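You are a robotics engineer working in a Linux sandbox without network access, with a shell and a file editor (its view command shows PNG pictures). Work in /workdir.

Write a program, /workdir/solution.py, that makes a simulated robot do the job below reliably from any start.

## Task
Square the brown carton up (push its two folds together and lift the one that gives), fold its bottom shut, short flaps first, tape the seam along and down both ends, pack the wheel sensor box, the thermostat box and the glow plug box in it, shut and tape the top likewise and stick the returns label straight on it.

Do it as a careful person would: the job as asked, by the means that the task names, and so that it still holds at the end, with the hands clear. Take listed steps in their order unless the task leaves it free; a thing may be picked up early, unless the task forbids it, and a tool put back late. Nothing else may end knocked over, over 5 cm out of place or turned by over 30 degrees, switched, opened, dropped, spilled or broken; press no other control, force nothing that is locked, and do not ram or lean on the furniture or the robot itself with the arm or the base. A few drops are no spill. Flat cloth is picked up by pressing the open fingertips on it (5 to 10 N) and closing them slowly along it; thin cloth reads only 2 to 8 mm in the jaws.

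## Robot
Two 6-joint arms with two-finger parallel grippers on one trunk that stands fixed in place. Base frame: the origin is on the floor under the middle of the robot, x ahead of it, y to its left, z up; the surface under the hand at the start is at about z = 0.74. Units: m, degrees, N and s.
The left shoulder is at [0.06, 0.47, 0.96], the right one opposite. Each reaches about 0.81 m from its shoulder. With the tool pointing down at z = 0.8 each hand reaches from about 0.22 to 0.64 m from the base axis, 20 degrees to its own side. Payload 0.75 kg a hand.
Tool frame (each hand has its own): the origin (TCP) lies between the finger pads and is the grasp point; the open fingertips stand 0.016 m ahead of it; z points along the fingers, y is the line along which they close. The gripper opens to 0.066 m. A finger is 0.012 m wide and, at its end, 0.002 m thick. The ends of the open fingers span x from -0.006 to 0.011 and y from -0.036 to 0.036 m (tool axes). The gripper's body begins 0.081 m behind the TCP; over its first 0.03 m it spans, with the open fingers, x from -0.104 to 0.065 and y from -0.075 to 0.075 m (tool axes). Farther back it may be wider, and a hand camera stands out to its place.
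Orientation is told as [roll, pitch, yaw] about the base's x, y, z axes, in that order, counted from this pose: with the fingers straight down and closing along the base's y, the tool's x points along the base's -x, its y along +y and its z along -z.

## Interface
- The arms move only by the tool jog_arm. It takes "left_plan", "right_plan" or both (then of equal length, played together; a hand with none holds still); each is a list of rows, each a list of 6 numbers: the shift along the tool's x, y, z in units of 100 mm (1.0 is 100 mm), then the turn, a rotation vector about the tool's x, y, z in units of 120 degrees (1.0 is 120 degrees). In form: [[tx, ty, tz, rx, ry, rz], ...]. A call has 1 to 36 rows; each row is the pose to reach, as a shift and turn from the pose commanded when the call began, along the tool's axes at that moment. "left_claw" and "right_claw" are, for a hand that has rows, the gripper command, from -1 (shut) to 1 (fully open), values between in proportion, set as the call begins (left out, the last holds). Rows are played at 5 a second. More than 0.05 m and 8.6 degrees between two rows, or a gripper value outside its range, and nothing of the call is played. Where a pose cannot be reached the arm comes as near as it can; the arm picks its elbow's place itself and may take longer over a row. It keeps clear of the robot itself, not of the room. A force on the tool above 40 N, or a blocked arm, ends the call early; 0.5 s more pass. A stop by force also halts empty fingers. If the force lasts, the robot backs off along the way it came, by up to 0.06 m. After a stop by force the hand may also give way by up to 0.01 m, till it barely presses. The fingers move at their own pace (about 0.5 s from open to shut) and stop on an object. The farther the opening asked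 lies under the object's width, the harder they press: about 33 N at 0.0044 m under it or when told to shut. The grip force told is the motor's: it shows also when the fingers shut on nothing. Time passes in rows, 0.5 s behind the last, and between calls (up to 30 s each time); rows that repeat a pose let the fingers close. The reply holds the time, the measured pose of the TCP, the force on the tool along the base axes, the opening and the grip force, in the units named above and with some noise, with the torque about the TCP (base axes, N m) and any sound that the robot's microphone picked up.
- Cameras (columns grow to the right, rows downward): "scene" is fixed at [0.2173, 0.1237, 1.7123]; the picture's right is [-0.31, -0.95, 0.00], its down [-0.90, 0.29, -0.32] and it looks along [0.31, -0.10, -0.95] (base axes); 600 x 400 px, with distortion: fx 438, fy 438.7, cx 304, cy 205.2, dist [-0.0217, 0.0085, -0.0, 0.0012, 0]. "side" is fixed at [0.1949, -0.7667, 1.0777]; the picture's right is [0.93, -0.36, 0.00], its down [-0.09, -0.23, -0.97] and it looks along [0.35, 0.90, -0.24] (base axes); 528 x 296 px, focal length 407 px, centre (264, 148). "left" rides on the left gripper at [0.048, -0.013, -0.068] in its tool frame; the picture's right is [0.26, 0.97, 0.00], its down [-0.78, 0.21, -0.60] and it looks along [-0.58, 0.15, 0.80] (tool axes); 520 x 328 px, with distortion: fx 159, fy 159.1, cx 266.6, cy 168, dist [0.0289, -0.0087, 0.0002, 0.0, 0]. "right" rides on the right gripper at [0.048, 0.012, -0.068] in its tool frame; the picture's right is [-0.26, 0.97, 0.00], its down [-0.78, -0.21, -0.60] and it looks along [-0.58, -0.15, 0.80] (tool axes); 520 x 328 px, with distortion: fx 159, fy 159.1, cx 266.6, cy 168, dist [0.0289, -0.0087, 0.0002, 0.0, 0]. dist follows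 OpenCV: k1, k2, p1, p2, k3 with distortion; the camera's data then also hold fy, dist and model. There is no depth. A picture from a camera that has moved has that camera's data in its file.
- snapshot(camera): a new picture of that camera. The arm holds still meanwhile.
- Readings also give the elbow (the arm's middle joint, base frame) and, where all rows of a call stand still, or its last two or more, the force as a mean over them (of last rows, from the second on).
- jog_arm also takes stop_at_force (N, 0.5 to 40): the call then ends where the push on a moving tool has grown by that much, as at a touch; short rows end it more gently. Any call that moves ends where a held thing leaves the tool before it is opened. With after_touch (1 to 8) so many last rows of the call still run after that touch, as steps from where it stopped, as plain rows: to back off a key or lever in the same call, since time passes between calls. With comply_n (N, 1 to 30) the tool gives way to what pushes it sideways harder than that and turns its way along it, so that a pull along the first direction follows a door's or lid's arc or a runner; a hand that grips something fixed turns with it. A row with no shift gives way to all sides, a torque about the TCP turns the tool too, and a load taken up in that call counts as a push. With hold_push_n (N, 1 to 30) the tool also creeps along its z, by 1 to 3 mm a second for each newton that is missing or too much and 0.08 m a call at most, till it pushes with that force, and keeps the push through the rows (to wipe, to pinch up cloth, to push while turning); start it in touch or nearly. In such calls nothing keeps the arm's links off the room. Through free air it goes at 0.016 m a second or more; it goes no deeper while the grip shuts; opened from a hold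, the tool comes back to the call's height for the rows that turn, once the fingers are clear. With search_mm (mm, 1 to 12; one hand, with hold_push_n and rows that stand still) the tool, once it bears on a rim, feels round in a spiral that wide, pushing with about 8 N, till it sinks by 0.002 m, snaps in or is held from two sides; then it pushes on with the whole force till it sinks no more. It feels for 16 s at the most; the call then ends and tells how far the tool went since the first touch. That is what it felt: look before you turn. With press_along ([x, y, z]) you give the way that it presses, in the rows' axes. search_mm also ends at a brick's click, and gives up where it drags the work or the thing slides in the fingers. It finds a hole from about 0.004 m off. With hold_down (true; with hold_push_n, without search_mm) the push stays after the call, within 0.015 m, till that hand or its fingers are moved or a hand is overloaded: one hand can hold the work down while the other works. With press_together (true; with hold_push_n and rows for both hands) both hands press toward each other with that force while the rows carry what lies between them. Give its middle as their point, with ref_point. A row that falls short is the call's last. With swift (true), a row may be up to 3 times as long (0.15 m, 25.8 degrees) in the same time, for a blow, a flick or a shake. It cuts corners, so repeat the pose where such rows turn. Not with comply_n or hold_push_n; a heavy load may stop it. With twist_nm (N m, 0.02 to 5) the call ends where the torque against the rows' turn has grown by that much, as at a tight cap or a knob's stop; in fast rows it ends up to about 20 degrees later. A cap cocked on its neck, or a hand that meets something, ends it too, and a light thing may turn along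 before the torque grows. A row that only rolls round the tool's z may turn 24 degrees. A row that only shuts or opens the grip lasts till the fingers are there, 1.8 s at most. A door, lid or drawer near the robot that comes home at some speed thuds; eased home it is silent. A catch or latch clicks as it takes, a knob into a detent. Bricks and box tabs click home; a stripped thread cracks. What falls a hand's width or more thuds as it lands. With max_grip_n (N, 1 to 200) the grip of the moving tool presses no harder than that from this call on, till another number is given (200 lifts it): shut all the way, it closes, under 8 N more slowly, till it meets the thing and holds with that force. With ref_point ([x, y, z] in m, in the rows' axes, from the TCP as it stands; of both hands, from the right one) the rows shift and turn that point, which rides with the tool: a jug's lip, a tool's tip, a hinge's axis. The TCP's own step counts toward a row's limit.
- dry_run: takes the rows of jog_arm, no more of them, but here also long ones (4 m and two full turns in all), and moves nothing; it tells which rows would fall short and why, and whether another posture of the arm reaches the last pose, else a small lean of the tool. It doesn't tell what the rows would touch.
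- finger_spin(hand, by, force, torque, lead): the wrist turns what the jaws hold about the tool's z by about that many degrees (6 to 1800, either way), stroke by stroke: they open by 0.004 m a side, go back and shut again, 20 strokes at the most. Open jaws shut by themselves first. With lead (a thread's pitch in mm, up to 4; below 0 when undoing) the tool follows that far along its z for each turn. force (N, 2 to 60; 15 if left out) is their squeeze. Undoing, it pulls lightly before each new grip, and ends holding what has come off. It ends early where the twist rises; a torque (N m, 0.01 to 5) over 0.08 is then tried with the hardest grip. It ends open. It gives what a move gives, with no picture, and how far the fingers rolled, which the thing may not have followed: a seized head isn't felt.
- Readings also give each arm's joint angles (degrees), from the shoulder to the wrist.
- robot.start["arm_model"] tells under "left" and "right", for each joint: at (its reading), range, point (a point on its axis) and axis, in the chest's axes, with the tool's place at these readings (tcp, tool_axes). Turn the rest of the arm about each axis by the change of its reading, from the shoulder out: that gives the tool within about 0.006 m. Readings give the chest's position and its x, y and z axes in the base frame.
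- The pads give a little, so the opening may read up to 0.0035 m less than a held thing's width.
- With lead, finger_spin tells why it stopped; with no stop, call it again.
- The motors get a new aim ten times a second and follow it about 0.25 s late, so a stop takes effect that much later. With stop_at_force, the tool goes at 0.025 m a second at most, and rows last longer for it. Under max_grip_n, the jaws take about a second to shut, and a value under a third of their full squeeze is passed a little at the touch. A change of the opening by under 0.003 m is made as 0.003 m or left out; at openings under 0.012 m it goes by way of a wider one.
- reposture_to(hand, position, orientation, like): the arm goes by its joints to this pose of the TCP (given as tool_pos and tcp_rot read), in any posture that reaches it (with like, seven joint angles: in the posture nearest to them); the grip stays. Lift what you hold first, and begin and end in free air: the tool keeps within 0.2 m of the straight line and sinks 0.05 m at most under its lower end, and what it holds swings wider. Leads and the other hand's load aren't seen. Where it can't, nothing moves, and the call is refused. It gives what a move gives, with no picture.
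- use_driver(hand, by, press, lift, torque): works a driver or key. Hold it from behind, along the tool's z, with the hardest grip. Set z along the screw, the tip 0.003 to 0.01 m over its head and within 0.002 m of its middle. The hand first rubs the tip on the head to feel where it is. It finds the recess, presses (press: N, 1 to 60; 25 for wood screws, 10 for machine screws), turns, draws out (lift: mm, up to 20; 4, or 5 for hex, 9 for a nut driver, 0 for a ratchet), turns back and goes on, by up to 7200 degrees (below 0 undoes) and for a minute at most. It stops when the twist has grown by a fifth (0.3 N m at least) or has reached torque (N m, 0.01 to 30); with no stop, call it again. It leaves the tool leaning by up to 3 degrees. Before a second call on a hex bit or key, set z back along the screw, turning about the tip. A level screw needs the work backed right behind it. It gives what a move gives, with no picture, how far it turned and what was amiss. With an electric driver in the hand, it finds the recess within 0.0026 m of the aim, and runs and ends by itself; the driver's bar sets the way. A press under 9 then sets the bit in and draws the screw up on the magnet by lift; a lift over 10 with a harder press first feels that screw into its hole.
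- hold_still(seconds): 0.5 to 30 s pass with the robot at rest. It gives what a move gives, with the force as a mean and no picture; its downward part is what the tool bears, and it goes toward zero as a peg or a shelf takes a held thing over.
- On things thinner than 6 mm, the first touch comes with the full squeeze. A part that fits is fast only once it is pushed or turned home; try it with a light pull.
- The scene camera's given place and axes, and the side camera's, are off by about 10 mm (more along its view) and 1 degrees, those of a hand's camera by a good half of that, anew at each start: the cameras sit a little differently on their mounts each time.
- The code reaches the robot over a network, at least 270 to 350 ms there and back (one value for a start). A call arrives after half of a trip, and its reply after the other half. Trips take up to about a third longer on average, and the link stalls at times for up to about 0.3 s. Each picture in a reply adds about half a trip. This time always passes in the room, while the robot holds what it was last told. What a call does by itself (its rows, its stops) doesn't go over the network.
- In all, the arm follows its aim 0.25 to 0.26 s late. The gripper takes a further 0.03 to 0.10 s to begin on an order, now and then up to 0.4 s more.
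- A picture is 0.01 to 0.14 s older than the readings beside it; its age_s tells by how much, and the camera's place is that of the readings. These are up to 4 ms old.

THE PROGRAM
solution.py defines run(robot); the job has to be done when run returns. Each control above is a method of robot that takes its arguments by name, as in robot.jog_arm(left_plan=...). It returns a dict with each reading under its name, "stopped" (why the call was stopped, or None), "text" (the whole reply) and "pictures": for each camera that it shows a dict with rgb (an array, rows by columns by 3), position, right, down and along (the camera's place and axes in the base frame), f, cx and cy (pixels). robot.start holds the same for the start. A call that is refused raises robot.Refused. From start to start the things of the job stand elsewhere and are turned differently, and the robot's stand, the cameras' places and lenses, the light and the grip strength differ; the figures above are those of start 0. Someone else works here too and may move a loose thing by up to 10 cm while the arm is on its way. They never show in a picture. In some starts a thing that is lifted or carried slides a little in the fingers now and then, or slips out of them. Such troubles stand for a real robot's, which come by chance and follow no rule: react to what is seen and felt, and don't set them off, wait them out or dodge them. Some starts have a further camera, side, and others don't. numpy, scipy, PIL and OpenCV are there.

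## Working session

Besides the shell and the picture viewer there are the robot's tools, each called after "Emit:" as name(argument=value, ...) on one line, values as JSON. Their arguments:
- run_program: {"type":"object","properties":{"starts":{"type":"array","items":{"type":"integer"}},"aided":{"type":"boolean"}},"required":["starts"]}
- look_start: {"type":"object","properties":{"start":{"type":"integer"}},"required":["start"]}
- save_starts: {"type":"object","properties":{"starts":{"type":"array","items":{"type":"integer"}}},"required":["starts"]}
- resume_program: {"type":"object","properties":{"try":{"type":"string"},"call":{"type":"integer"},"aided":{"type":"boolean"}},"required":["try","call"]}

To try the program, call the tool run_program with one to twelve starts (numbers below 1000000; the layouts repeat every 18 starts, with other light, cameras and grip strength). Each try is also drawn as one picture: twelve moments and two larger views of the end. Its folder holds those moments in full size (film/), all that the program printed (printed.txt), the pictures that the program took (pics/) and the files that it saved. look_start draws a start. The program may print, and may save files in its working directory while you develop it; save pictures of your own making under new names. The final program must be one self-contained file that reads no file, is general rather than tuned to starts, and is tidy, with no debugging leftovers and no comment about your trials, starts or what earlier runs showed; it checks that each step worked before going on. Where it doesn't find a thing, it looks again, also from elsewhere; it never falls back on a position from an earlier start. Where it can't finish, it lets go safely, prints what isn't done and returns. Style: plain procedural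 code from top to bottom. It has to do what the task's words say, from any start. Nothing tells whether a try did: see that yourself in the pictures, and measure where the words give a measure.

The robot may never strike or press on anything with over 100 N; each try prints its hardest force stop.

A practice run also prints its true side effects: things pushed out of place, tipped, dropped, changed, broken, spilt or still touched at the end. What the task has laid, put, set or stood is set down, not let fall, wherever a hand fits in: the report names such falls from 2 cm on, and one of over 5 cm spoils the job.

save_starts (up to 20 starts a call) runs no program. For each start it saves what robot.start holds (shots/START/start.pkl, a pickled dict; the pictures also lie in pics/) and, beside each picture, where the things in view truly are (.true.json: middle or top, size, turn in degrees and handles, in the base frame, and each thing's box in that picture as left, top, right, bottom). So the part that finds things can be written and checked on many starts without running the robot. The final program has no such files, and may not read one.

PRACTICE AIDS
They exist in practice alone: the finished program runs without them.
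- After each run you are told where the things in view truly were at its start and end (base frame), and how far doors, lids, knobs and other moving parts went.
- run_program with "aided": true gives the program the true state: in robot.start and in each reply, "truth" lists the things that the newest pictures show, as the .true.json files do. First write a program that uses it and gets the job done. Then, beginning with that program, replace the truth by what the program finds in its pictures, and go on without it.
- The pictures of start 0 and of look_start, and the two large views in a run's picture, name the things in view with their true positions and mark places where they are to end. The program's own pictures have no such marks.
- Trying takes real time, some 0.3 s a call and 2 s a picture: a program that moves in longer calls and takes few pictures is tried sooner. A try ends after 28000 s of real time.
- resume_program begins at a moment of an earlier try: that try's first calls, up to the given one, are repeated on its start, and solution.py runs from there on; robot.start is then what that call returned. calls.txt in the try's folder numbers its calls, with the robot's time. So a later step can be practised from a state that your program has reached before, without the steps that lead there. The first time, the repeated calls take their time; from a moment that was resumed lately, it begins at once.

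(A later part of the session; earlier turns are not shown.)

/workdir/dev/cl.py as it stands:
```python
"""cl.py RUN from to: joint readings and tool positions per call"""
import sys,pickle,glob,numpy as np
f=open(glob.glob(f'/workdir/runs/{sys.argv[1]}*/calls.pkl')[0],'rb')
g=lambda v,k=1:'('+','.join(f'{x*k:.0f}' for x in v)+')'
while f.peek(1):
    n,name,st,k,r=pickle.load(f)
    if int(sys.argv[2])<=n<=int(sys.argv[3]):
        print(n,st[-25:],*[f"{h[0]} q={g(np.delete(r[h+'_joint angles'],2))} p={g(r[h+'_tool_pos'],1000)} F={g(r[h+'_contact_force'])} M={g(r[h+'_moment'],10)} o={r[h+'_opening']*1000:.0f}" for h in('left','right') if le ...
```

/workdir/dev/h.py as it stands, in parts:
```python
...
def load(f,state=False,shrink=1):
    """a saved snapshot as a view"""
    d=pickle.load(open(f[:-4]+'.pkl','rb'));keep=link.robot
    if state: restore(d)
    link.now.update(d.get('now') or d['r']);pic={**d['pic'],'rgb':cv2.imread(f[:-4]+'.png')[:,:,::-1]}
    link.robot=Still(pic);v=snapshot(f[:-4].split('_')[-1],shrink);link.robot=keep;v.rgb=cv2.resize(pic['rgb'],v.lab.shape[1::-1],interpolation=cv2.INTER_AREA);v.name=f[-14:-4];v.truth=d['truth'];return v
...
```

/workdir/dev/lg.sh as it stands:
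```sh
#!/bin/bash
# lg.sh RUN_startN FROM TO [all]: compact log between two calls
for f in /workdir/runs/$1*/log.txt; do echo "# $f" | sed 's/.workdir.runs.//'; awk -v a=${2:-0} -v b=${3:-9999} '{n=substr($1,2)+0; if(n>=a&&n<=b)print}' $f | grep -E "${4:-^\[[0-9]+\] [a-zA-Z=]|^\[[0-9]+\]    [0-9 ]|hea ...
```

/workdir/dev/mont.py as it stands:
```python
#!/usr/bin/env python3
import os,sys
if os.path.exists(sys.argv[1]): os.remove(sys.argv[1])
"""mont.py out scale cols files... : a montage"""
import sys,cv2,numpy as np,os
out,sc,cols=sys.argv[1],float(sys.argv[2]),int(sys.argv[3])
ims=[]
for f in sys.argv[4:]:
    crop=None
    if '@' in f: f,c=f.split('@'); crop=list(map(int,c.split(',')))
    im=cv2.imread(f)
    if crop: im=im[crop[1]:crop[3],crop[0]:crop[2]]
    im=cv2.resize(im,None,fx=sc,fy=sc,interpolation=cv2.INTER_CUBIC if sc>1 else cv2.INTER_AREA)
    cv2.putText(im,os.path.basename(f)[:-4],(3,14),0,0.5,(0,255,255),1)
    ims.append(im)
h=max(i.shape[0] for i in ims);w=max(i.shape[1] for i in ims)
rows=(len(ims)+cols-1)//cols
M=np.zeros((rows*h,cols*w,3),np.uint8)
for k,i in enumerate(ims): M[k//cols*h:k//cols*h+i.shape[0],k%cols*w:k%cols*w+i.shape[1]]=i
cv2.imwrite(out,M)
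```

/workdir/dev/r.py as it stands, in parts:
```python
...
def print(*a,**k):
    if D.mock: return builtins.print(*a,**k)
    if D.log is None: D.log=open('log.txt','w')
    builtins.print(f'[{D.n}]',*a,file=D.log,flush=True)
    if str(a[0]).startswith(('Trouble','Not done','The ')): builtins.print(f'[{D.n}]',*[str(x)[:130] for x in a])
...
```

```bash
cd /workdir && R=runs/099_start264; ls $R | grep -v "^s[0-9]\|^cp_"; ls $R/film | head -20; sed -n 276,280p $R/calls.txt | cut -c1-300; python3 - <<'E'
import pickle,numpy as np,glob
f=open('/workdir/runs/099_start264/calls.pkl','rb')
while f.peek(1):
    n,name,st,k,r=pickle.load(f)
    if n in(277,278,279,292,293,294): print(n,len(k['left_plan']),r['time_s'],r['left_opening'],r['left_finger_force'],r['left_tool_pos'],r['left_tcp_rot'],{a:b for a,b in k.items() if 'plan' not in a})
    if n==294: print(np.round(k['left_plan'],2))
for p in sorted(glob.glob('/workdir/runs/09[89]*/calls.pkl')):
    f=open(p,'rb');L=[]
    while f.peek(1):
        n,name,st,k,r=pickle.load(f)
        if 'take_box' in st and 'grip' in st: L.append(f"| {r['left_opening']*1000:.1f}/{r['left_finger_force']:.0f}")
        elif st.endswith('take_box:65') or st.endswith(('put_in:171','put_in:170','put_in:169')): L.append(f"{r['left_opening']*1000:.1f}")
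        elif 'take_gun' in st and 'grip' in st: g=r['right_finger_force']
    print(p[14:26],round(g),*L)
E
```

```text
calls.pkl
calls.txt
film
film.png
log.txt
pics
printed.txt
solution.py
00_0s.png
01_85s.png
02_221s.png
03_328s.png
04_457s.png
05_547s.png
06_671s.png
07_720s.png
08_746s.png
09_771s.png
10_792s.png
11_815s.png
276 707.8 s jog_arm
277 711.3 s jog_arm
278 713.0 s jog_arm
279 715.1 s jog_arm
280 715.5 s snapshot
277 10 711.3 0.051 12.4 [0.4509, 0.4, 0.7725] [1.8, -19.7, -162.4] {'max_grip_n': 14, 'left_claw': -1.0}
278 4 713.0 0.0518 0.0 [0.4515, 0.4011, 0.8496] [1.6, -19.5, -162.3] {}
279 21 715.1 0.0004 0.1 [0.4538, 0.3971, 0.853] [1.5, -19.4, -161.2] {}
292 10 734.6 0.0512 11.6 [0.4517, 0.4006, 0.7714] [2.1, -19.9, -158.8] {'max_grip_n': 14, 'left_claw': -1.0}
293 4 736.3 0.0512 12.6 [0.4521, 0.4019, 0.8463] [2.0, -19.8, -158.9] {}
294 21 740.4 0.0 3.9 [0.4914, 0.2376, 0.9383] [3.8, -16.0, -113.5] {}
[[-0.02  0.25 -0.08 -0.01  0.02 -0.04]
 [-0.05  0.46 -0.17 -0.03  0.03 -0.09]
 [-0.09  0.67 -0.26 -0.04  0.04 -0.13]
 [-0.15  0.88 -0.35 -0.06  0.05 -0.18]
 [-0.23  1.09 -0.44 -0.08  0.05 -0.22]
 [-0.32  1.29 -0.53 -0.09  0.05 -0.27]
 [-0.42  1.5  -0.62 -0.11  0.05 -0.31]
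 [-0.54  1.7  -0.71 -0.13  0.04 -0.35]
 [-0.67  1.89 -0.8  -0.15  0.03 -0.4 ]
 [-0.81  2.08 -0.9  -0.17  0.02 -0.44]
 [-0.97  2.26 -0.99 -0.19  0.01 -0.48]
 [-1.14  2.44 -1.08 -0.21 -0.01 -0.52]
 [-1.32  2.6  -1.18 -0.23 -0.03 -0.56]
 [-1.52  2.76 -1.27 -0.24 -0.06 -0.6 ]
 [-1.56  2.93 -0.99 -0.22 -0.07 -0.65]
 [-1.7   3.09 -0.91 -0.21 -0.08 -0.68]
 [-1.86  3.24 -0.83 -0.21 -0.1  -0.72]
 [-2.02  3.38 -0.74 -0.2  -0.11 -0.75]
 [-2.19  3.51 -0.65 -0.2  -0.12 -0.79]
 [-2.37  3.64 -0.55 -0.19 -0.14 -0.83]
 [-2.56  3.76 -0.46 -0.18 -0.15 -0.86]]
098_start235 33 | 50.9/13 50.9 50.9 | 54.0/12 54.0 54.0 | 45.2/13 45.2 45.2
098_start237 26 | 51.1/12 51.1 51.1 | 54.0/12 54.0 54.0 | 45.1/12 45.1 45.1
098_start239 33 | 51.0/12 51.0 51.0 | 54.0/12 54.0 54.0 | 45.3/12 45.3 45.3
098_start240 33 | 51.0/12 51.0 51.0 | 54.0/13 54.0 54.0 | 45.4/12 45.4 45.1
098_start241 33 | 50.8/12 50.8 50.8 | 54.0/12 54.0 54.0 | 45.4/12 45.4 45.4
098_start242 23 | 51.1/12 51.1 51.1 | 54.2/12 54.2 54.2 | 45.1/12 45.1 45.1
098_start244 30 | 50.7/14 50.7 51.1 | 54.0/14 54.0 54.0 | 45.1/14 45.1 45.1
098_start245 25 | 50.8/14 50.8 50.8 | 53.9/15 53.9 53.9 | 45.3/12 45.3 45.3
098_start248 33 | 50.8/13 50.8 50.8 | 53.9/12 53.9 53.9 | 45.1/12 45.1 45.1
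098_start251 33 | 51.0/12 51.0 51.0 | 54.0/13 54.0 54.0 | 45.4/12 45.4 45.4
099_start209 33 | 51.1/12 51.1 51.1 | 54.1/12 54.1 54.1 | 45.3/12 45.3 45.3
099_start254 28 | 50.9/13 50.9 50.9 | 53.8/13 53.8 53.8 | 45.1/14 45.1 45.1 45.1
099_start255 26 | 50.8/12 50.8 50.8 | 54.0/13 54.0 54.0 | 45.4/12 45.4 45.4
099_start256 33 | 51.0/12 51.0 51.0 | 54.0/12 54.0 54.0 | 45.4/13 45.4 45.4
099_start258 33 | 51.0/11 51.0 51.0 | 54.2/13 54.2 54.2 | 45.4/13 45.4 45.4
099_start261 33
099_start263 33
099_start264 22 | 51.0/12 51.8 | 51.2/12 51.2
099_start265 33 | 50.8/12 51.0 50.8 | 53.9/12 53.9 53.9 | 45.2/12 45.2 45.1
099_start266 33 | 50.8/12 50.8 51.0 | 54.1/12 53.9 53.9 | 45.2/12 45.2 45.1
099_start267 30 | 50.8/15 11.8 | 50.8/14 50.8 50.8 | 54.0/14 54.0 54.0 | 45.1/15 45.1 45.1 45.1 45.1
099_start268 28 | 51.0/14 51.0 51.0 | 54.1/13 54.1 54.1 | 45.2/13 45.2 45.2
```

```bash
cd /workdir && grep -H "in hand [wtg][hl]" runs/09[4-9]*/log.txt | python3 -c "
import sys,re
n=0
for l in sys.stdin:
    m=re.findall(r'\(([-\d]+),([-\d]+),([-\d]+)\)',l);n+=1
    a=[int(x) for x in m[0]];b=[(int(x)+180)%360-180 for x in m[1]]
    if max(map(abs,a))>4 or max(map(abs,b))>5: print(l[5:17],l.split('log.txt:')[1].strip()[:110])
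print(n)"; dev/lg.sh 099_start268 470 500 . | cut -c1-200;  python3 - <<'E'
import pickle,numpy as np,glob
for p in sorted(glob.glob('/workdir/runs/09[4-9]*/calls.pkl')):
    f=open(p,'rb');prev=None
    while f.peek(1):
        n,name,st,k,r=pickle.load(f)
        if r.get('stopped') and 'left the tool' in r['stopped']:
            h='left' if 'left hand' in r['stopped'] else 'right'
            print(p[14:26],n,r[h+'_opening'],r[h+'_finger_force'],r[h+'_tool_pos'],'before',prev[h+'_opening'],prev[h+'_finger_force'],prev[h+'_tool_pos'])
        prev=r
E
```

```text
096_start206 [294] in hand thermostat box (2,-1,10) (-0,-0,-0)  true-est (-2,0,2) yaw 0 tilt 17
097_start220 [299] in hand thermostat box (1,-0,-7) (-0,-10,-0)  true-est (-2,-2,-7) yaw -3 tilt 17
098_start239 [283] in hand wheel sensor box (3,-0,8) (-0,6,0)  true-est (-12,-2,7) yaw -3 tilt 18
098_start239 [306] in hand thermostat box (4,0,5) (-0,-0,0)  true-est (-10,-1,2) yaw -1 tilt 17
098_start241 [329] in hand glow plug box (12,0,1) (-0,-3,0)  true-est (0,-8,-3) yaw 0 tilt 4
098_start244 [300] in hand wheel sensor box (3,0,5) (-0,-0,0)  true-est (-4,2,0) yaw -0 tilt 17
098_start251 [352] in hand glow plug box (-0,-0,5) (0,2,0)  true-est (-5,-1,3) yaw -0 tilt 0
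099_start209 [299] in hand wheel sensor box (4,0,7) (-0,-2,0)  true-est (-3,-1,1) yaw -0 tilt 17
099_start255 [297] in hand thermostat box (1,0,6) (0,-1,0)  true-est (-0,-3,2) yaw -1 tilt 17
099_start255 [340] in hand glow plug box (4,-1,9) (0,2,0)  true-est (0,-4,2) yaw -1 tilt 1
099_start265 [296] in hand wheel sensor box (1,0,5) (-0,-0,0)  true-est (-6,-3,-3) yaw 0 tilt 17
099_start267 [311] in hand wheel sensor box (2,-0,15) (0,2,-0)  true-est (-13,-6,3) yaw -2 tilt 17
099_start267 [334] in hand thermostat box (1,0,-7) (-0,-9,-0)  true-est (-4,-5,-6) yaw -3 tilt 18
099_start267 [366] in hand glow plug box (-2,-0,5) (0,2,-0)  true-est (-14,-7,2) yaw -1 tilt 0
099_start268 [356] in hand thermostat box (3,1,8) (-0,-2,0)  true-est (-8,1,1) yaw 1 tilt 17
107
# 099_start268/log.txt
[471] . seal:250>draw_tape:198>end_tape:169>guide_roller:145 rF=(-1,18,-9) o=25.0
[472] . seal:250>draw_tape:198>end_tape:175>guide_roller:145 rF=(-0,16,-10) o=25.0
[473] . seal:250>draw_tape:198>end_tape:175>guide_roller:145 rF=(0,17,-8) o=25.0 heard: snap
[474] . seal:250>draw_tape:198>end_tape:176>guide_roller:145 rF=(-1,-0,-9) o=24.2
[475] . seal:250>draw_tape:198>end_tape:176>guide_roller:145 rF=(5,9,-6) o=23.1
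[476] . seal:250>draw_tape:199 lF=(4,-3,-4) o=0.0
[477] . seal:251>put_gun_back:119>travel:355>swing:181 rF=(9,3,-8) o=22.9
[478] . seal:251>put_gun_back:120>swing:181 rF=(0,-1,0) o=0.0 stopped in row 7 (right hand): the held thing left the tool; the commanded pose is now the measured one
[478] raised at seal:251>put_gun_back:120>swing:181
[478] == cp t478 t=1309
[482] state (448,-40,792) 0 360 33 88 90/90/90/90 | true (443,-40,792) 0 360 34 88 93/90/90/90
[482] Trouble while shutting and taping the top: stopped in row 7 (right hand): the held thing left the tool; the commanded pose is now the measured one.
[483] . back_off:42
[484] . seal:236>clear_away:22>rest:390>travel:355>swing:181 lF=(6,-0,2) o=0.0
[485] . seal:236>clear_away:22>rest:390>travel:355>swing:181 rF=(8,1,-2) o=0.0
[486] . seal:236>clear_away:22>rest:390>travel:355>swing:178
[487] . seal:236>clear_away:22>rest:390>travel:355>swing:181 rF=(6,1,2) o=0.0
[488] gun s 0.60 (641,-327,769) 52
[489] carton s 0.82 (449,-41,792) 0 360 34 88 90/90/90/90 |
[491] . seal:248>fold_long_flaps:65>set_jaws:362 lF=(5,-1,3) o=48.4
[492] . seal:248>fold_long_flaps:66>set_jaws:362 rF=(6,0,1) o=0.0
[493] . seal:248>fold_long_flaps:67>approach:119>travel:355>swing:181 lF=(-7,6,1) o=48.4
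[494] . seal:248>fold_long_flaps:67>approach:119>travel:355>swing:181 rF=(-2,-6,1) o=0.0
[497] carton slr 0.79 (450,-41,792) 0 360 34 88 90/90/90/90 | true (443,-40,792) 0 360 34 88 93/90/90/90
[498] . seal:248>fold_long_flaps:67 lF=(-2,1,9) o=48.4 rF=(0,2,7) o=0.0
[499] . seal:248>fold_long_flaps:69 lF=(-2,4,13) o=48.4
[500] . seal:248>fold_long_flaps:70 rF=(4,7,-2) o=0.0
096_start209 292 0.0317 0.1 [0.2816, 0.3098, 0.8488] before 0.0511 12.1 [0.2838, 0.3149, 0.7718]
096_start209 381 0.0189 0.1 [0.4089, 0.4348, 0.8469] before 0.0453 12.2 [0.4101, 0.4375, 0.7722]
096_start212 279 0.0 11.5 [0.3949, 0.4037, 0.8462] before 0.051 12.0 [0.3972, 0.404, 0.7716]
096_start212 351 0.0047 0.0 [0.5254, 0.3628, 0.8484] before 0.0452 12.2 [0.5237, 0.3646, 0.7699]
099_start264 279 0.0004 0.1 [0.4538, 0.3971, 0.853] before 0.0518 0.0 [0.4515, 0.4011, 0.8496]
099_start264 294 0.0 3.9 [0.4914, 0.2376, 0.9383] before 0.0512 12.6 [0.4521, 0.4019, 0.8463]
099_start267 293 0.0118 0.0 [0.405, 0.3743, 0.8479] before 0.0508 14.6 [0.4069, 0.3783, 0.7706]
099_start268 478 0.0 21.4 [0.5511, -0.3713, 0.9341] before 0.0229 28.1 [0.5469, -0.3722, 1.014]
```

```bash
cd /workdir && R=runs/099_start268; grep -h "in hand gun" $R/log.txt | cut -c1-120; ls $R/s4[4-8]*png | tr '\n' ' ' | sed 's#runs/099_start268/##g'; echo; grep -h "put_gun_back:1[12][0-9]>travel:355" runs/09[89]*/log.txt | sed 's/.*o=//' | cut -c1-4 | tr '\n' ' '; python3 dev/cl.py 099_start268 474 478;  python3 dev/cl.py 099_start268 0 300 | grep -A3 ":119>travel"
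```

```text
[222] in hand gun (1,-0,-2) (0,-0,-0)  true-est (-3,1,-2) yaw 4 tilt 89
[228] in hand gun (5,-0,4) (-0,2,360)  true-est (-1,1,-1) yaw -7 tilt 92
[236] in hand gun (1,-0,-5) (-0,-1,0)  true-est (-3,-1,2) yaw 0 tilt 88
[453] in hand gun (2,-0,11) (-0,4,-0)  true-est (-2,2,-1) yaw 1 tilt 94
[459] in hand gun (0,-0,4) (0,1,360)  true-est (-2,0,-3) yaw -12 tilt 91
[467] in hand gun (1,-0,-12) (0,-4,0)  true-est (-5,0,1) yaw 0 tilt 87
s440_scene.png s441_right.png s449_scene.png s450_left.png s451_right.png s452_scene.png s453_left.png s457_right.png s458_scene.png s459_left.png s466_right.png s467_scene.png s479_scene.png s480_left.png s481_right.png s482_side.png s488_scene.png s489_scene.png 
22.8 22.4 22.9 22.9 18.6 22.5 22.5 22.7 22.3 22.0 23.1 23.1 21.8 22.6 22.6 22.5 22.6 21.7 22.0 21.8 21.8 21.9 21.9 23.4 23.4 23.8 23.8 21.8 22.0 22.1 23.5 [425 23.3 [437 23.3 [443 23.3 [453 23.3 [459 23.3 [475 23.6 23.1 22.2 22.1 22.3 22.7 21.8 22.6 22.9 474 tape:176>guide_roller:145 r q=(79,38,69,75,-48,-94) p=(325,148,1068) F=(-1,-0,-9) M=(2,-1,-2) o=24
475 tape:176>guide_roller:145 r q=(58,15,104,43,-36,-52) p=(438,-20,1084) F=(5,9,-6) M=(3,-1,-2) o=23
476 seal:250>draw_tape:199 l q=(31,51,51,44,82,-100) p=(474,63,896) F=(4,-3,-4) M=(-0,0,-0) o=0
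477 :119>travel:355>swing:181 r q=(11,2,127,-2,-24,-35) p=(547,-372,1014) F=(9,3,-8) M=(3,-2,0) o=23
478 ut_gun_back:120>swing:181 r q=(11,16,130,-2,-41,-37) p=(551,-371,934) F=(0,-1,0) M=(-1,2,0) o=0
54 :119>travel:355>swing:181 l q=(44,38,82,-7,43,16) p=(465,99,818) F=(-7,7,1) M=(1,1,0) o=20
55 approach:119>set_jaws:362 r q=(-0,-38,134,-0,78,-0) p=(240,-472,1001) F=(3,2,1) M=(0,1,0) o=20
56 :119>travel:355>swing:181 r q=(42,33,92,-8,35,17) p=(460,-127,818) F=(-6,-5,1) M=(-2,2,-0) o=20
60 uare_up:107>slide_flat:82 l q=(40,32,95,-5,37,12) p=(453,149,812) F=(-1,1,-5) M=(-1,-2,-0) o=20 r q=(47,38,83,-10,39,23) p=(452,-77,817) F=(-1,-0,-5) M=(2,-2,1) o=20
62 approach:119>set_jaws:362 l q=(40,32,94,-6,37,12) p=(454,149,814) F=(-2,2,-5) M=(-2,-1,0) o=0
63 :119>travel:355>swing:181 l q=(66,28,120,-97,29,-144) p=(332,93,798) F=(4,-6,-6) M=(0,-2,1) o=0
64 approach:119>set_jaws:362 r q=(47,38,83,-10,39,22) p=(452,-76,818) F=(1,1,-5) M=(-0,-0,0) o=0
65 :119>travel:355>swing:181 r q=(38,29,97,3,51,-54) p=(408,-185,818) F=(7,6,-4) M=(1,-2,0) o=0
69 up:110>pin_lower_layer:94 l q=(66,34,119,-105,30,-134) p=(332,94,768) F=(-3,5,4) M=(-0,2,-0) o=0
70 up:110>pin_lower_layer:95 l q=(66,36,119,-109,30,-130) p=(335,91,758) F=(-10,12,17) M=(1,2,0) o=0
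71 up:110>pin_lower_layer:97 l q=(67,35,120,-114,34,-125) p=(334,91,768) F=(3,-6,-5) M=(-0,2,0) o=0
--
89 :119>travel:355>swing:181 l q=(67,29,118,-92,29,-148) p=(331,85,798) F=(-3,6,2) M=(-0,-2,0) o=0
90 :119>travel:355>swing:181 r q=(33,25,91,61,50,-94) p=(433,-65,951) F=(-1,1,-5) M=(-0,-1,-2) o=0
94 up:110>pin_lower_layer:94 l q=(66,35,116,-101,30,-138) p=(336,78,768) F=(-3,4,4) M=(-1,2,-0) o=0
95 up:110>pin_lower_layer:95 l q=(66,37,115,-106,30,-134) p=(340,75,761) F=(-6,10,16) M=(-0,1,-0) o=0
96 up:110>pin_lower_layer:97 l q=(68,36,117,-109,34,-130) p=(334,76,770) F=(3,-6,-5) M=(0,2,-0) o=0
--
110 :119>travel:355>swing:181 l q=(82,4,134,-92,59,37) p=(279,141,964) F=(2,-7,-3) M=(-0,2,-1) o=40
111 :119>travel:355>swing:181 l q=(76,23,142,-95,73,160) p=(312,238,872) F=(0,-3,2) M=(0,1,0) o=40
112 approach:119>set_jaws:362 r q=(32,27,100,68,45,-107) p=(418,-88,887) F=(-1,0,-0) M=(-0,-1,-2) o=40
113 :119>travel:355>swing:181 r q=(82,39,96,-82,66,132) p=(308,-11,870) F=(-0,-6,2) M=(0,2,1) o=40
117 10>stand_up:181>carry:163 l q=(67,31,138,-106,71,165) p=(354,243,834) F=(-1,3,4) M=(-0,-1,0) o=40 r q=(77,46,92,-88,63,135) p=(349,-12,829) F=(-3,-8,3) M=(-0,-1,-2) o=40
118 165>grip:368>set_jaws:362 l q=(67,31,138,-107,70,165) p=(355,241,833) F=(1,2,3) M=(0,0,-1) o=3 r q=(77,46,92,-88,62,135) p=(348,-9,828) F=(-3,-6,2) M=(0,-2,0) o=3
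119 10>stand_up:181>carry:166 l q=(40,42,38,14,116,40) p=(403,130,1012) F=(-13,9,-6) M=(-1,1,0) o=3 r q=(40,44,35,14,117,45) p=(406,-123,1005) F=(-13,-9,-6) M=(3,-3,-1) o=3
--
127 :119>travel:355>swing:181 l q=(50,17,72,-16,80,47) p=(411,133,1048) F=(-7,9,-5) M=(-1,-1,-0) o=40
128 approach:119>set_jaws:362 r q=(52,15,77,-20,74,55) p=(407,-125,1038) F=(5,6,1) M=(-0,-0,0) o=40
129 :119>travel:355>swing:181 r q=(53,15,75,-20,76,57) p=(403,-128,1051) F=(1,-0,-5) M=(2,-0,0) o=40
133 182>to_work:214>carry:163 l q=(51,18,80,-17,70,51) p=(409,127,995) F=(1,-1,3) M=(1,1,0) o=40 r q=(53,16,84,-20,67,59) p=(404,-127,997) F=(0,2,3) M=(-1,2,-1) o=40
134 165>grip:368>set_jaws:362 l q=(51,18,81,-17,70,51) p=(410,128,993) F=(-0,0,4) M=(1,0,0) o=3 r q=(52,16,84,-21,66,60) p=(404,-127,995) F=(-0,1,3) M=(0,2,-1) o=3
135 182>to_work:214>carry:166 l q=(62,37,46,-21,102,92) p=(358,56,1010) F=(-7,13,-5) M=(-2,0,-0) o=3 r q=(36,24,69,-1,65,-1) p=(506,-145,1009) F=(-10,-6,-4) M=(2,-2,-0) o=3
--
150 :119>travel:355>swing:181 l q=(56,4,105,-4,38,4) p=(332,86,989) F=(5,-8,1) M=(1,1,1) o=0
151 approach:119>set_jaws:362 r q=(36,24,63,-1,70,-1) p=(508,-147,1043) F=(-7,-5,-6) M=(2,-2,-0) o=0
152 :119>travel:355>swing:181 r q=(21,38,52,32,82,-79) p=(541,-170,991) F=(-9,-4,-2) M=(0,-2,-1) o=0
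156 fold_short_flaps:37 l q=(54,26,78,-1,58,-2) p=(378,36,938) F=(13,-17,17) M=(4,-2,-2) o=0 r q=(35,44,53,13,76,-67) p=(504,-108,907) F=(-6,4,6) M=(-2,0,0) o=0
157 fold_short_flaps:38
158 fold_short_flaps:39 l q=(55,8,94,-2,48,2) p=(347,70,1013) F=(6,-6,1) M=(-2,-1,0) o=0 r q=(24,38,48,30,85,-73) p=(528,-148,1014) F=(-14,-6,-5) M=(0,-2,-1) o=0
--
169 :119>travel:355>swing:181 l q=(30,22,100,72,51,-109) p=(420,87,956) F=(-8,5,-0) M=(0,1,-2) o=66
170 approach:119>set_jaws:362 r q=(24,38,48,30,86,-73) p=(528,-148,1014) F=(6,2,2) M=(-0,1,1) o=66
171 :119>travel:355>swing:181 r q=(10,21,101,62,67,-112) p=(466,-238,947) F=(2,-0,4) M=(0,1,2) o=66
175 :36>to_work:216>shove:203 l q=(25,25,95,68,64,-113) p=(428,116,956) F=(-0,-0,-5) M=(-0,-1,2) o=66 r q=(16,13,114,71,54,-113) p=(429,-208,942) F=(-1,0,-4) M=(-1,-1,-2) o=66
179 approach:119>set_jaws:362 l q=(25,24,95,67,64,-112) p=(428,116,957) F=(1,0,-4) M=(-1,1,-1) o=0
180 9>travel:353>withdraw:347 l q=(20,20,98,65,68,-113) p=(428,160,979) F=(9,-4,-1) M=(-0,-0,2) o=0
181 :119>travel:355>swing:181 l q=(58,4,106,-7,39,10) p=(322,83,989) F=(5,-8,1) M=(1,1,0) o=0
182 approach:119>set_jaws:362 r q=(16,13,114,71,53,-113) p=(430,-208,944) F=(6,1,-4) M=(1,1,2) o=0
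183 9>travel:353>withdraw:347 r q=(9,9,115,66,60,-111) p=(429,-253,964) F=(4,1,-3) M=(-1,-1,-2) o=0
184 :119>travel:355>swing:181 r q=(21,38,52,33,83,-81) p=(540,-169,990) F=(-14,-5,-3) M=(1,-1,-1) o=0
188 fold_short_flaps:37 l q=(55,28,80,-1,58,3) p=(366,43,909) F=(10,-14,2) M=(1,1,-0) o=0 r q=(36,45,51,13,78,-68) p=(502,-101,906) F=(-15,-3,2) M=(-1,-1,-1) o=0
189 fold_short_flaps:38
190 fold_short_flaps:39 l q=(57,7,96,-5,48,7) p=(339,72,1015) F=(6,-8,0) M=(-2,-0,-0) o=0 r q=(25,40,44,30,88,-73) p=(526,-139,1016) F=(-14,-6,-5) M=(0,-2,-1) o=0
--
196 :119>travel:355>swing:181 l q=(44,14,81,7,48,-14) p=(445,76,1051) F=(-7,6,-3) M=(0,-0,0) o=48
197 :119>travel:355>swing:181 r q=(70,-3,107,-35,40,50) p=(283,-65,1052) F=(3,8,2) M=(-2,1,-1) o=0
201 al:248>fold_long_flaps:67 l q=(57,19,95,-10,27,10) p=(378,16,944) F=(3,-1,8) M=(2,-1,-0) o=48 r q=(66,14,107,-49,23,65) p=(330,-20,947) F=(0,2,9) M=(-1,-0,-1) o=0
202 al:248>fold_long_flaps:69 l q=(57,20,95,-10,26,10) p=(378,16,941) F=(1,1,11) M=(3,-1,1) o=48
203 al:248>fold_long_flaps:70 r q=(70,-2,114,-40,34,56) p=(279,-70,1016) F=(3,8,-1) M=(2,-0,1) o=0
--
208 :119>travel:355>swing:181 r q=(12,54,51,-2,75,-70) p=(617,-357,814) F=(-14,-3,0) M=(0,-2,0) o=50
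211 seal:249>take_gun:103 r q=(12,58,54,-1,68,-70) p=(616,-358,761) F=(3,0,2) M=(-1,3,0) o=50
212 104>grip:368>set_jaws:362 r q=(12,58,54,-1,68,-70) p=(616,-358,761) F=(-12,-2,4) M=(-0,-4,1) o=22
213 49>take_gun:108>swing:181 r q=(12,29,98,1,10,-44) p=(621,-353,866) F=(10,2,-7) M=(1,2,0) o=22
--
246 :119>travel:355>swing:181 r q=(12,2,127,-1,-23,-35) p=(544,-365,1019) F=(8,2,-6) M=(2,3,-0) o=23
247 ut_gun_back:120>swing:181 r q=(12,17,130,-3,-44,-36) p=(549,-364,926) F=(1,2,7) M=(-4,3,-1) o=22
248 ut_gun_back:122>swing:181 r q=(12,22,112,-1,-10,-37) p=(599,-360,900) F=(-6,-2,0) M=(-1,-0,0) o=22
249 ut_gun_back:122>swing:178 r q=(12,28,99,-2,9,-41) p=(620,-355,870) F=(-9,-2,-1) M=(1,-1,0) o=22
--
263 :119>travel:355>swing:181 l q=(32,19,93,44,58,-88) p=(408,114,958) F=(2,-1,3) M=(0,1,-1) o=66
264 :119>travel:355>swing:181 r q=(21,11,106,44,53,-89) p=(428,-212,949) F=(8,3,-1) M=(-0,1,1) o=66
268 16>lay_down:234>shove:203 l q=(22,40,59,41,91,-105) p=(481,157,957) F=(-0,0,-5) M=(-1,-1,1) o=66 r q=(41,0,121,29,24,-43) p=(364,-152,952) F=(-1,0,-5) M=(1,-2,-1) o=66
272 approach:119>set_jaws:362 l q=(22,39,59,41,91,-105) p=(482,157,961) F=(6,-3,-2) M=(-0,1,-0) o=45
273 :119>travel:355>swing:181 l q=(27,34,100,6,11,-49) p=(546,222,800) F=(8,-4,-5) M=(0,1,0) o=45
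274 :119>travel:355>swing:178 l q=(26,34,101,9,-5,-53) p=(584,212,836) F=(8,-3,-5) M=(1,2,0) o=45
275 :119>travel:355>swing:181 l q=(39,31,142,-28,-82,-1) p=(327,135,882) F=(4,-2,-8) M=(-0,-0,1) o=45
276 approach:119>set_jaws:362 r q=(41,0,121,29,24,-43) p=(364,-152,953) F=(0,1,-5) M=(1,-1,-1) o=45
277 :119>travel:355>swing:181 r q=(15,44,91,77,89,-134) p=(429,-169,885) F=(-9,-1,3) M=(-1,-1,-2) o=45
281 turn_over:16>lay_down:236 l q=(41,32,137,-27,-77,1) p=(337,113,877) F=(-8,13,7) M=(-2,-0,-3) o=45 r q=(18,44,92,80,86,-134) p=(425,-147,884) F=(11,-5,-4) M=(1,2,2) o=45
282 turn_over:16>lay_down:237 l q=(12,47,95,-79,-79,123) p=(505,178,879) F=(-7,6,4) M=(-0,-1,1) o=45 r q=(20,53,82,96,80,-43) p=(488,-102,876) F=(-8,-8,3) M=(-3,-1,-2) o=45
283 turn_over:16>lay_down:238 l q=(9,48,96,-82,-82,121) p=(503,202,865) F=(8,-2,-6) M=(1,-0,2) o=45 r q=(18,54,84,95,83,-46) p=(484,-127,862) F=(9,4,-6) M=(-2,-0,-2) o=45
--
286 :119>travel:355>swing:181 l q=(43,11,109,-90,-5,145) p=(445,80,995) F=(6,-7,-3) M=(-0,1,-1) o=40
287 :119>travel:355>swing:178 l q=(44,10,109,-89,10,143) p=(480,122,997) F=(7,-6,-3) M=(-1,0,-1) o=40
288 :119>travel:355>swing:181 l q=(76,26,126,-90,67,145) p=(328,162,873) F=(-0,-2,3) M=(-1,2,-0) o=40
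289 approach:119>withdraw:347 r q=(13,54,77,91,86,-39) p=(516,-158,884) F=(-10,-1,4) M=(-1,-0,-2) o=45
290 approach:119>set_jaws:362 r q=(13,54,77,91,86,-39) p=(516,-158,884) F=(-6,-1,3) M=(-0,-0,-2) o=40
291 :119>travel:355>swing:181 r q=(79,32,113,-88,64,142) p=(320,-84,867) F=(0,2,2) M=(0,2,1) o=40
295 17>stand_up:181>carry:163 l q=(69,34,121,-97,64,149) p=(371,163,834) F=(-2,3,3) M=(0,-1,2) o=40 r q=(73,38,110,-95,60,146) p=(357,-86,827) F=(-2,-6,4) M=(-0,-2,-2) o=40
296 165>grip:368>set_jaws:362 l q=(69,34,121,-98,64,150) p=(371,162,833) F=(-2,4,4) M=(-1,0,-0) o=3 r q=(73,38,110,-95,60,146) p=(357,-85,827) F=(-2,-4,2) M=(-2,-2,-1) o=3
297 17>stand_up:181>carry:166 l q=(39,44,51,15,105,36) p=(406,131,929) F=(-11,9,-2) M=(-0,-2,1) o=3 r q=(41,43,52,12,101,41) p=(404,-118,922) F=(-11,-8,-4) M=(1,-0,-0) o=3
```

```bash
cd /workdir && R=runs/099_start268; python3 dev/mont.py v/a.png 1 2 $R/s440_scene.png $R/s488_scene.png $R/s467_right.png $R/s482_side.png; grep -A2 "NO POSTURE" $R/log.txt | head -4; grep "look gun" $R/log.txt | head -8 | cut -c1-100
```

```text
[507] NO POSTURE right -inf
[507]    0 out of reach (666,-290,812) 0.634
[507] raised at seal:249>take_gun:102>approach:119
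--
[3] look gun s 0.87 (627,-419,769) 83 2s
[210] look gun rs 0.81 (628,-407,769) 82 | true-est (-3,3,0) yaw 0 tilt 0 1s
[254] look gun rs 0.82 (628,-416,769) 82 | true-est (-3,3,0) yaw -0 tilt 0 1s
[441] look gun rs 0.85 (628,-416,769) 82 | true-est (-3,3,0) yaw 0 tilt 0 1s
[488] look gun s 0.60 (641,-327,769) 52 1s
[507] look gun rs 0.81 (647,-331,769) 43 | true-est (-6,4,0) yaw 0 tilt 0 1s
[516] look gun s 0.87 (646,-330,769) 43 1s
[540] look gun s 0.87 (646,-331,769) 43 1s[ WARN:0@0.017] global loadsave.cpp:275 findDecoder imread_('runs/099_start268/s467_right.png'): can't open/read file: check file path/integrity
Traceback (most recent call last):
  File "/workdir/dev/mont.py", line 13, in <module>
    im=cv2.resize(im,None,fx=sc,fy=sc,interpolation=cv2.INTER_CUBIC if sc>1 else cv2.INTER_AREA)
cv2.error: OpenCV(4.12.0) /io/opencv/modules/imgproc/src/resize.cpp:4208: error: (-215:Assertion failed) !ssize.empty() in function 'resize'
```

View /workdir/v/a.png

```text
The path /workdir/v/a.png does not exist. Please provide a valid path.
```

```bash
cd /workdir && R=runs/099_start268; python3 dev/mont.py v/a.png 0.9 3 $R/s440_scene.png $R/s488_scene.png $R/s482_side.png $R/s220_right.png $R/s451_right.png $R/s466_right.png
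```

```text
(no output)
```

View /workdir/v/a.png

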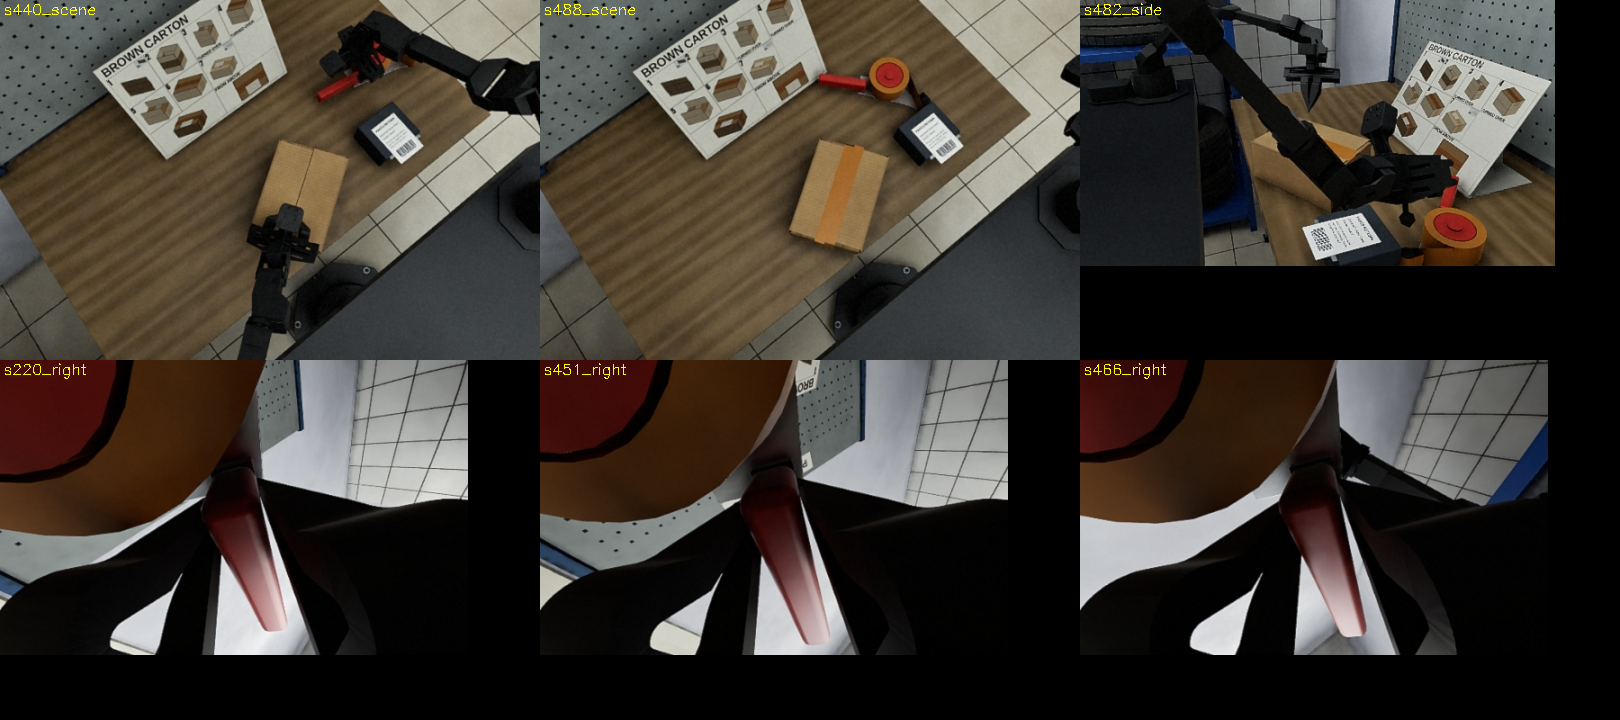

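```bash
cd /workdir && cat dev/pin.py; python3 dev/pin.py 098 099 2>&1 | cut -c1-170 | tail -26; cat dev/mock.py | head -70
```

```text
"""left fingertip (inward, height) and force at each stage of squaring"""
exec(open('/workdir/dev/h.py').read())
import re
for d in sorted(sum((glob.glob(f'/workdir/runs/{r}*/calls.pkl') for r in sys.argv[1:]),[])):
    f=open(d,'rb');L=[]
    while f.peek(1):
        n,name,st,k,r=pickle.load(f)
        if 'pin_lower' in st and not L:
            s=pickle.load(open(glob.glob(d[:-9]+f's{n-1:03d}_*.pkl')[0],'rb'));restore(s);S=things['carton'].state.copy();m,a=level_frame(sheared(S,90));L=[d.split('/')[-2][-3:],f"g{r['left_finger_force']:.0f}"];k0=n
        if L:
            link.now.update(r);p,R=actual('left');t=(p+R@V(0,.002,.016)-m)@a
            if n-k0 in(1,4,7,8): L.append(f"[{(t[0]+LONG_HINGE+FLAP)*1e3:.0f},{(t[2]+m[2]-BENCH)*1e3:.1f} F{r['left_contact_force'][2]:.0f} o{r['left_opening']*1e3:.1f}]")
            if n-k0==9: break
    print(*L)
235 g23 [-14,-1.2 F23 o0.0] [12,1.8 F22 o0.0] [15,1.7 F18 o0.0] [15,1.7 F19 o0.0]
237 g20 [-15,-1.2 F13 o0.0] [9,1.6 F15 o0.0] [11,1.6 F12 o0.0] [11,1.6 F13 o0.0]
239 g25 [-14,-1.8 F17 o0.0] [11,1.4 F22 o0.0] [13,1.4 F20 o0.0] [13,1.4 F19 o0.0]
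240 g26 [-13,-0.9 F16 o0.0] [12,2.2 F19 o0.0] [15,2.2 F17 o0.0] [15,2.2 F17 o0.0]
241 g24 [-14,-0.1 F19 o0.0] [9,2.9 F16 o0.0] [10,3.0 F13 o0.0] [10,3.0 F15 o0.0]
242 g18 [-13,-0.7 F17 o0.0] [12,2.2 F19 o0.0] [14,2.4 F16 o0.0] [14,2.5 F17 o0.0]
244 g22 [-14,-1.1 F20 o0.0] [12,1.9 F20 o0.0] [16,2.0 F17 o0.0] [16,1.9 F18 o0.0]
245 g18 [-13,-0.4 F14 o0.0] [11,2.2 F19 o0.0] [13,2.4 F16 o0.0] [13,2.4 F16 o0.0]
248 g25 [-13,-0.5 F10 o0.0] [10,2.1 F22 o0.0] [12,2.1 F19 o0.0] [12,2.1 F19 o0.0]
251 g24 [-14,-1.0 F15 o0.0] [9,2.0 F17 o0.0] [11,2.2 F14 o0.0] [11,2.2 F14 o0.0]
209 g23 [-13,-0.7 F16 o0.0] [12,1.9 F21 o0.0] [15,1.9 F19 o0.0] [15,1.9 F18 o0.0]
254 g22 [-14,-1.6 F18 o0.0] [12,1.5 F21 o0.0] [15,1.5 F17 o0.0] [15,1.5 F17 o0.0]
255 g20 [-14,-0.9 F10 o0.0] [10,2.0 F15 o0.0] [11,2.0 F12 o0.0] [11,2.0 F13 o0.0]
256 g25 [-13,-0.9 F17 o0.0] [10,2.1 F19 o0.0] [12,2.0 F16 o0.0] [12,2.0 F15 o0.0]
258 g26 [-13,-1.3 F18 o0.0] [12,1.9 F18 o0.0] [15,2.0 F17 o0.0] [15,1.9 F17 o0.0]
261 g18 [-15,-1.2 F20 o0.0] [12,1.1 F23 o0.0] [14,1.2 F20 o0.0] [14,1.3 F21 o0.0]

264 g16 [-13,-1.0 F10 o0.0] [11,1.6 F20 o0.0] [14,1.6 F17 o0.0] [14,1.7 F17 o0.0]
265 g26 [-14,0.2 F20 o0.0] [9,3.2 F21 o0.0] [12,3.1 F18 o0.0] [12,3.1 F17 o0.0]
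266 g23 [-13,-0.7 F17 o0.0] [12,1.9 F22 o0.0] [14,2.0 F18 o0.0] [14,2.0 F18 o0.0]
267 g22 [-14,0.7 F22 o0.0] [8,3.5 F19 o0.0] [10,3.8 F16 o0.0] [10,3.8 F16 o0.0]
268 g19 [-13,-0.2 F17 o0.0] [12,2.7 F19 o0.0] [14,2.2 F17 o0.0] [14,2.2 F17 o0.0]
"""kinematic stand-in for the robot: finds refused rows, reach and joint-limit trouble. usage: mock.py layout..."""
exec(open('/workdir/dev/r.py').read())
class Mock:
    class Refused(Exception): pass
    def __init__(s):
        s.cmd={k:(V(.35,.3*SIDE[k],1),pointing(0,90)) for k in SIDE};s.q={k:postures(k,s.cmd[k])[0] for k in SIDE};s.o={k:.066 for k in SIDE};s.t=0;s.start=s.reply();s.said={}
        for k in SIDE: s.cmd[k]=tool(k,aim_for(k,s.q[k],np.zeros(6)))
    def reply(s):
        r=dict(time_s=s.t,stopped=None,text='time_s\nheard: rip snap')
        for k in SIDE:
            p,R=tool(k,s.q[k]);r.update({k+'_tool_pos':p,k+'_tcp_rot':Rotation.from_matrix(R@DOWN).as_euler('xyz',degrees=True),k+'_contact_force':V(0,0,0),k+'_moment':V(0,0,0),k+'_opening':s.o[k],k+'_finger_force':23,k+'_joint angles':np.insert(s.q[k],2,0)})
        return r
    def say(s,what,k,val,*a):
        key=(stack(),what,k)
        if key not in s.said or val<s.said[key][0]: s.said[key]=(val,*a)
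    def follow(s,k,c):
        q=posture_near(k,c,s.q[k])
        if (q<LOW).any() or (q>HIGH).any(): s.say('joint limit',k,0,q.round())
        if np.abs(q-s.q[k]).max()>35: s.say('jump',k,0,s.q[k].round(),q.round())
        lo,hi=[2*q-aim_for(k,q,np.ones(6)*e) for e in(1,-1)]
        s.q[k]=np.clip(s.q[k],lo,hi)
    def check(s,ks):
        keep={k:arm[k].q for k in SIDE}
        for k in SIDE: arm[k].q=s.q[k]
        for k in ks:
            for n,g in zip(gapnames(),gaps(k,meant_joints(k)[None],s.o[k])[0]):
                travelling='travel' in stack()
                if g<(-.002 if travelling else -1 if n.startswith(('carton','label')) else -.016 if n.startswith('bench') else 0): s.say(n.rstrip('0123456789'),k,round(g,3))
        for k in SIDE: arm[k].q=keep[k]
    def jog_arm(s,**a):
        ks=[k for k in SIDE if k+'_plan' in a];c0=dict(s.cmd)
        for i in range(len(a[ks[0]+'_plan'])):
            for k in ks:
                if k+'_claw' in a: s.o[k]=(a[k+'_claw']+1)*.033
                p0,R0=c0[k];r=a[k+'_plan'][i]
                c=(p0+R0@V(*r[:3])/10,R0@spin(V(*r[3:])*120))
                if norm(c[0]-s.cmd[k][0])>.05 or norm(turn_between(c[1],s.cmd[k][1]))>8.6: raise s.Refused('long row')
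                s.cmd[k]=c;s.follow(k,c)
            s.t+=.2
            if i%2==0: s.check(ks)
        s.t+=.85
        return s.reply()
    def reposture_to(s,hand,position,orientation,like):
        s.cmd[hand]=(V(*position),Rotation.from_euler('xyz',orientation,degrees=True).as_matrix()@DOWN);s.q[hand]=np.delete(like,2);s.follow(hand,s.cmd[hand]);s.t+=2;return s.reply()
    def hold_still(s,seconds): s.t+=seconds;return s.reply()
def snapshot(camera,*a): return SimpleNamespace(camera=camera)
def in_view(v,n): return 1
def fit(*a): pass
def agreement(*a): return 1
def look_in_hand(*a): pass
def scan_flaps(*a): pass
def tape_share(*a): return 1
def locate(views,name,guesses,*a):
    s=things[name].state
    s[:]=LAY.pop(name) if name in LAY else min(guesses,key=lambda g:abs(g-s).sum());return True
def grip(hands,force,least,most):
    for k in hands: D.robot.o[k]=link.now[k+'_opening']=max(0,(least+most)/2)
_wi=work_inside
def work_inside(*p,**k): D.swept=getattr(D,'swept',0)+1;_wi(*p,**k)
def look_inside(names):
    _inside(names);a=level_frame(things['carton'].state)[1];k=getattr(D,'swept',0)
    for i,n in enumerate(names): things[n].state[:3]+=a@V(SLOTS[n]*(.008 if k else -.008),.013*(-1)**(i+int(D.lay))*(len(names)==3 and k==i+1),0)
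D.mock=True
ALL=pickle.load(open('/workdir/dev/layouts.pkl','rb'));FRESH=copy.deepcopy((arm,job))
QUIET=('fold_long','other'),('take_label','feeder'),('draw_tape','other'),('pin_lower','bench'),('_gun','bench'),('_gun','gun'),('take_box','box'),('pack:','box'),('centre_','box')
for i in sys.argv[1:]:
    D.lay=i;D.swept=0;LAY=dict(ALL[int(i)]);a,j=copy.deepcopy(FRESH);arm.update(a);vars(job).update(vars(j));D.n=0;m=Mock();t=time.process_time()
    print('--- layout',i);go(m,tries=1)
    for k,v in m.said.items():
        if 'travel' in k[0] or not any(a in k[0] and k[1].endswith(b) for a,b in QUIET): print('  ',*k,*v)
```

```bash
cd /workdir && grep -h "FAIL" runs/099_start268/log.txt | cut -c1-170 | head; echo; grep -H "look carton" runs/09[789]*/log.txt | grep -v FAIL | awk '$5<0.68{print substr($1,6,12),substr($1,27),$4,$5,$6,$7,$8,$9,$10}' | head -50; grep -H "look [wtgl]" runs/09[789]*/log.txt | grep -v FAIL | sed 's/ sensor//; s/ plug//; s/ box//' | awk '$5<0.62 && $4!="l"{print substr($1,6,12),substr($1,27),$3,$4,$5,$6}' | head -30
```

```text
[82] look carton slr FAIL (482,115,829) 0 90 0 90 0/0/0/0 0/0/0/0 | true (456,106,859) 6 100 0 84 1/1/-1/1 ?/0/-1/2 4s
[82] look carton lsr FAIL (482,115,829) 0 90 0 90 0/0/0/0 0/0/0/0 | true (456,106,859) 6 100 0 84 1/1/-1/1 ?/0/-1/2 4s
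[82] look carton rsl FAIL (482,115,829) 0 90 0 90 0/0/0/0 0/0/0/0 | true (456,106,859) 6 100 0 84 1/1/-1/1 ?/0/-1/2 4s
[141] look carton slr FAIL (435,-50,877) 0 180 37 90 0/-6/0/-1 1/0/0/-1 | true (431,-49,876) 0 180 39 88 -1/-7/-1/0 1/0/?/1 2s
[141] look carton lsr FAIL (435,-50,877) 0 180 37 90 0/-6/0/-1 1/0/0/-1 | true (431,-49,876) 0 180 39 88 -1/-7/-1/0 1/0/?/1 2s
[141] look carton rsl FAIL (435,-50,877) 0 180 37 90 0/-6/0/-1 1/0/0/-1 | true (431,-49,876) 0 180 39 88 -1/-7/-1/0 1/0/?/1 2s

097_start217 [158] slr 0.63 (410,-1,877) 0 180 -1 92
097_start217 [165] slr 0.63 (410,-1,877) 0 180 0 91
097_start217 [174] lsr 0.60 (433,-51,877) 0 180 37 90
097_start220 [104] slr 0.66 (409,-1,877) 0 180 0 91
097_start220 [120] slr 0.64 (433,-49,877) 0 180 36 90
097_start221 [101] lsr 0.65 (411,4,877) 0 180 -1 91
097_start221 [108] slr 0.66 (411,3,877) 0 180 -1 91
097_start221 [117] slr 0.65 (435,-50,877) 0 180 37 90
097_start227 [141] slr 0.65 (435,-51,877) 0 180 37 90
097_start229 [125] lsr 0.65 (409,-2,877) 0 180 1 89
097_start229 [132] lsr 0.66 (409,-2,877) 0 180 1 89
097_start229 [141] lsr 0.60 (432,-51,877) 0 180 36 89
097_start229 [142] s 0.59 (431,-51,877) 0 180 36 89
097_start229 [321] sl 0.67 (433,-53,792) 0 360 36 87
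097_start231 [125] lsr 0.58 (412,-1,877) 0 180 1 89
097_start231 [132] slr 0.62 (412,-2,877) 0 180 1 88
097_start231 [141] slr 0.57 (432,-52,877) 0 180 37 89
097_start231 [142] s 0.62 (432,-54,877) 0 180 38 89
097_start231 [305] sl 0.67 (434,-49,792) 0 360 36 89
097_start231 [323] sl 0.66 (431,-52,792) 0 360 36 89
097_start231 [324] s 0.67 (431,-53,792) 0 360 36 89
097_start231 [328] sl 0.65 (431,-52,792) 0 360 36 89
097_start231 [338] sl 0.67 (436,-52,792) 0 360 34 89
097_start231 [348] sl 0.66 (441,-51,792) 0 360 30 89
097_start232 [100] slr 0.61 (410,-1,877) 0 180 0 91
097_start232 [107] slr 0.63 (410,-1,877) 0 180 1 90
097_start232 [116] slr 0.66 (434,-51,877) 0 180 37 90
097_start233 [100] slr 0.65 (409,0,877) 0 180 -1 91
097_start233 [107] slr 0.66 (409,0,877) 0 180 -1 90
097_start233 [116] slr 0.62 (432,-49,877) 0 180 37 89
098_start235 [103] slr 0.67 (411,-3,877) 0 180 0 92
098_start237 [135] slr 0.65 (436,-51,877) 0 180 37 90
098_start239 [101] lsr 0.63 (408,0,877) 0 180 -1 92
098_start239 [108] lsr 0.63 (409,0,877) 0 180 -1 91
098_start239 [117] slr 0.64 (434,-50,877) 0 180 36 91
098_start240 [101] slr 0.64 (410,-3,877) 0 180 0 91
098_start240 [108] slr 0.66 (410,-2,877) 0 180 0 90
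098_start240 [117] slr 0.64 (433,-48,877) 0 180 36 90
098_start240 [125] slr 0.65 (433,-49,877) 0 180 37 90
098_start240 [345] slr 0.65 (445,-37,792) 0 360 35 89
098_start242 [103] slr 0.66 (411,0,877) 0 180 -1 90
098_start242 [110] slr 0.67 (411,1,877) 0 180 -1 89
098_start244 [125] slr 0.63 (411,0,877) 0 180 0 90
098_start244 [132] slr 0.63 (411,0,877) 0 180 0 90
098_start248 [104] slr 0.63 (412,-3,877) 0 180 1 89
098_start248 [111] slr 0.62 (412,-3,877) 0 180 1 89
098_start248 [120] lsr 0.57 (435,-51,877) 0 180 37 90
098_start251 [103] slr 0.66 (491,39,829) 0 90 -1 91
098_start251 [125] lsr 0.61 (410,-1,877) 0 180 1 90
098_start251 [132] lsr 0.63 (409,0,877) 0 180 1 89
099_start268 [488] gun s 0.60 (641,-327,769)
```

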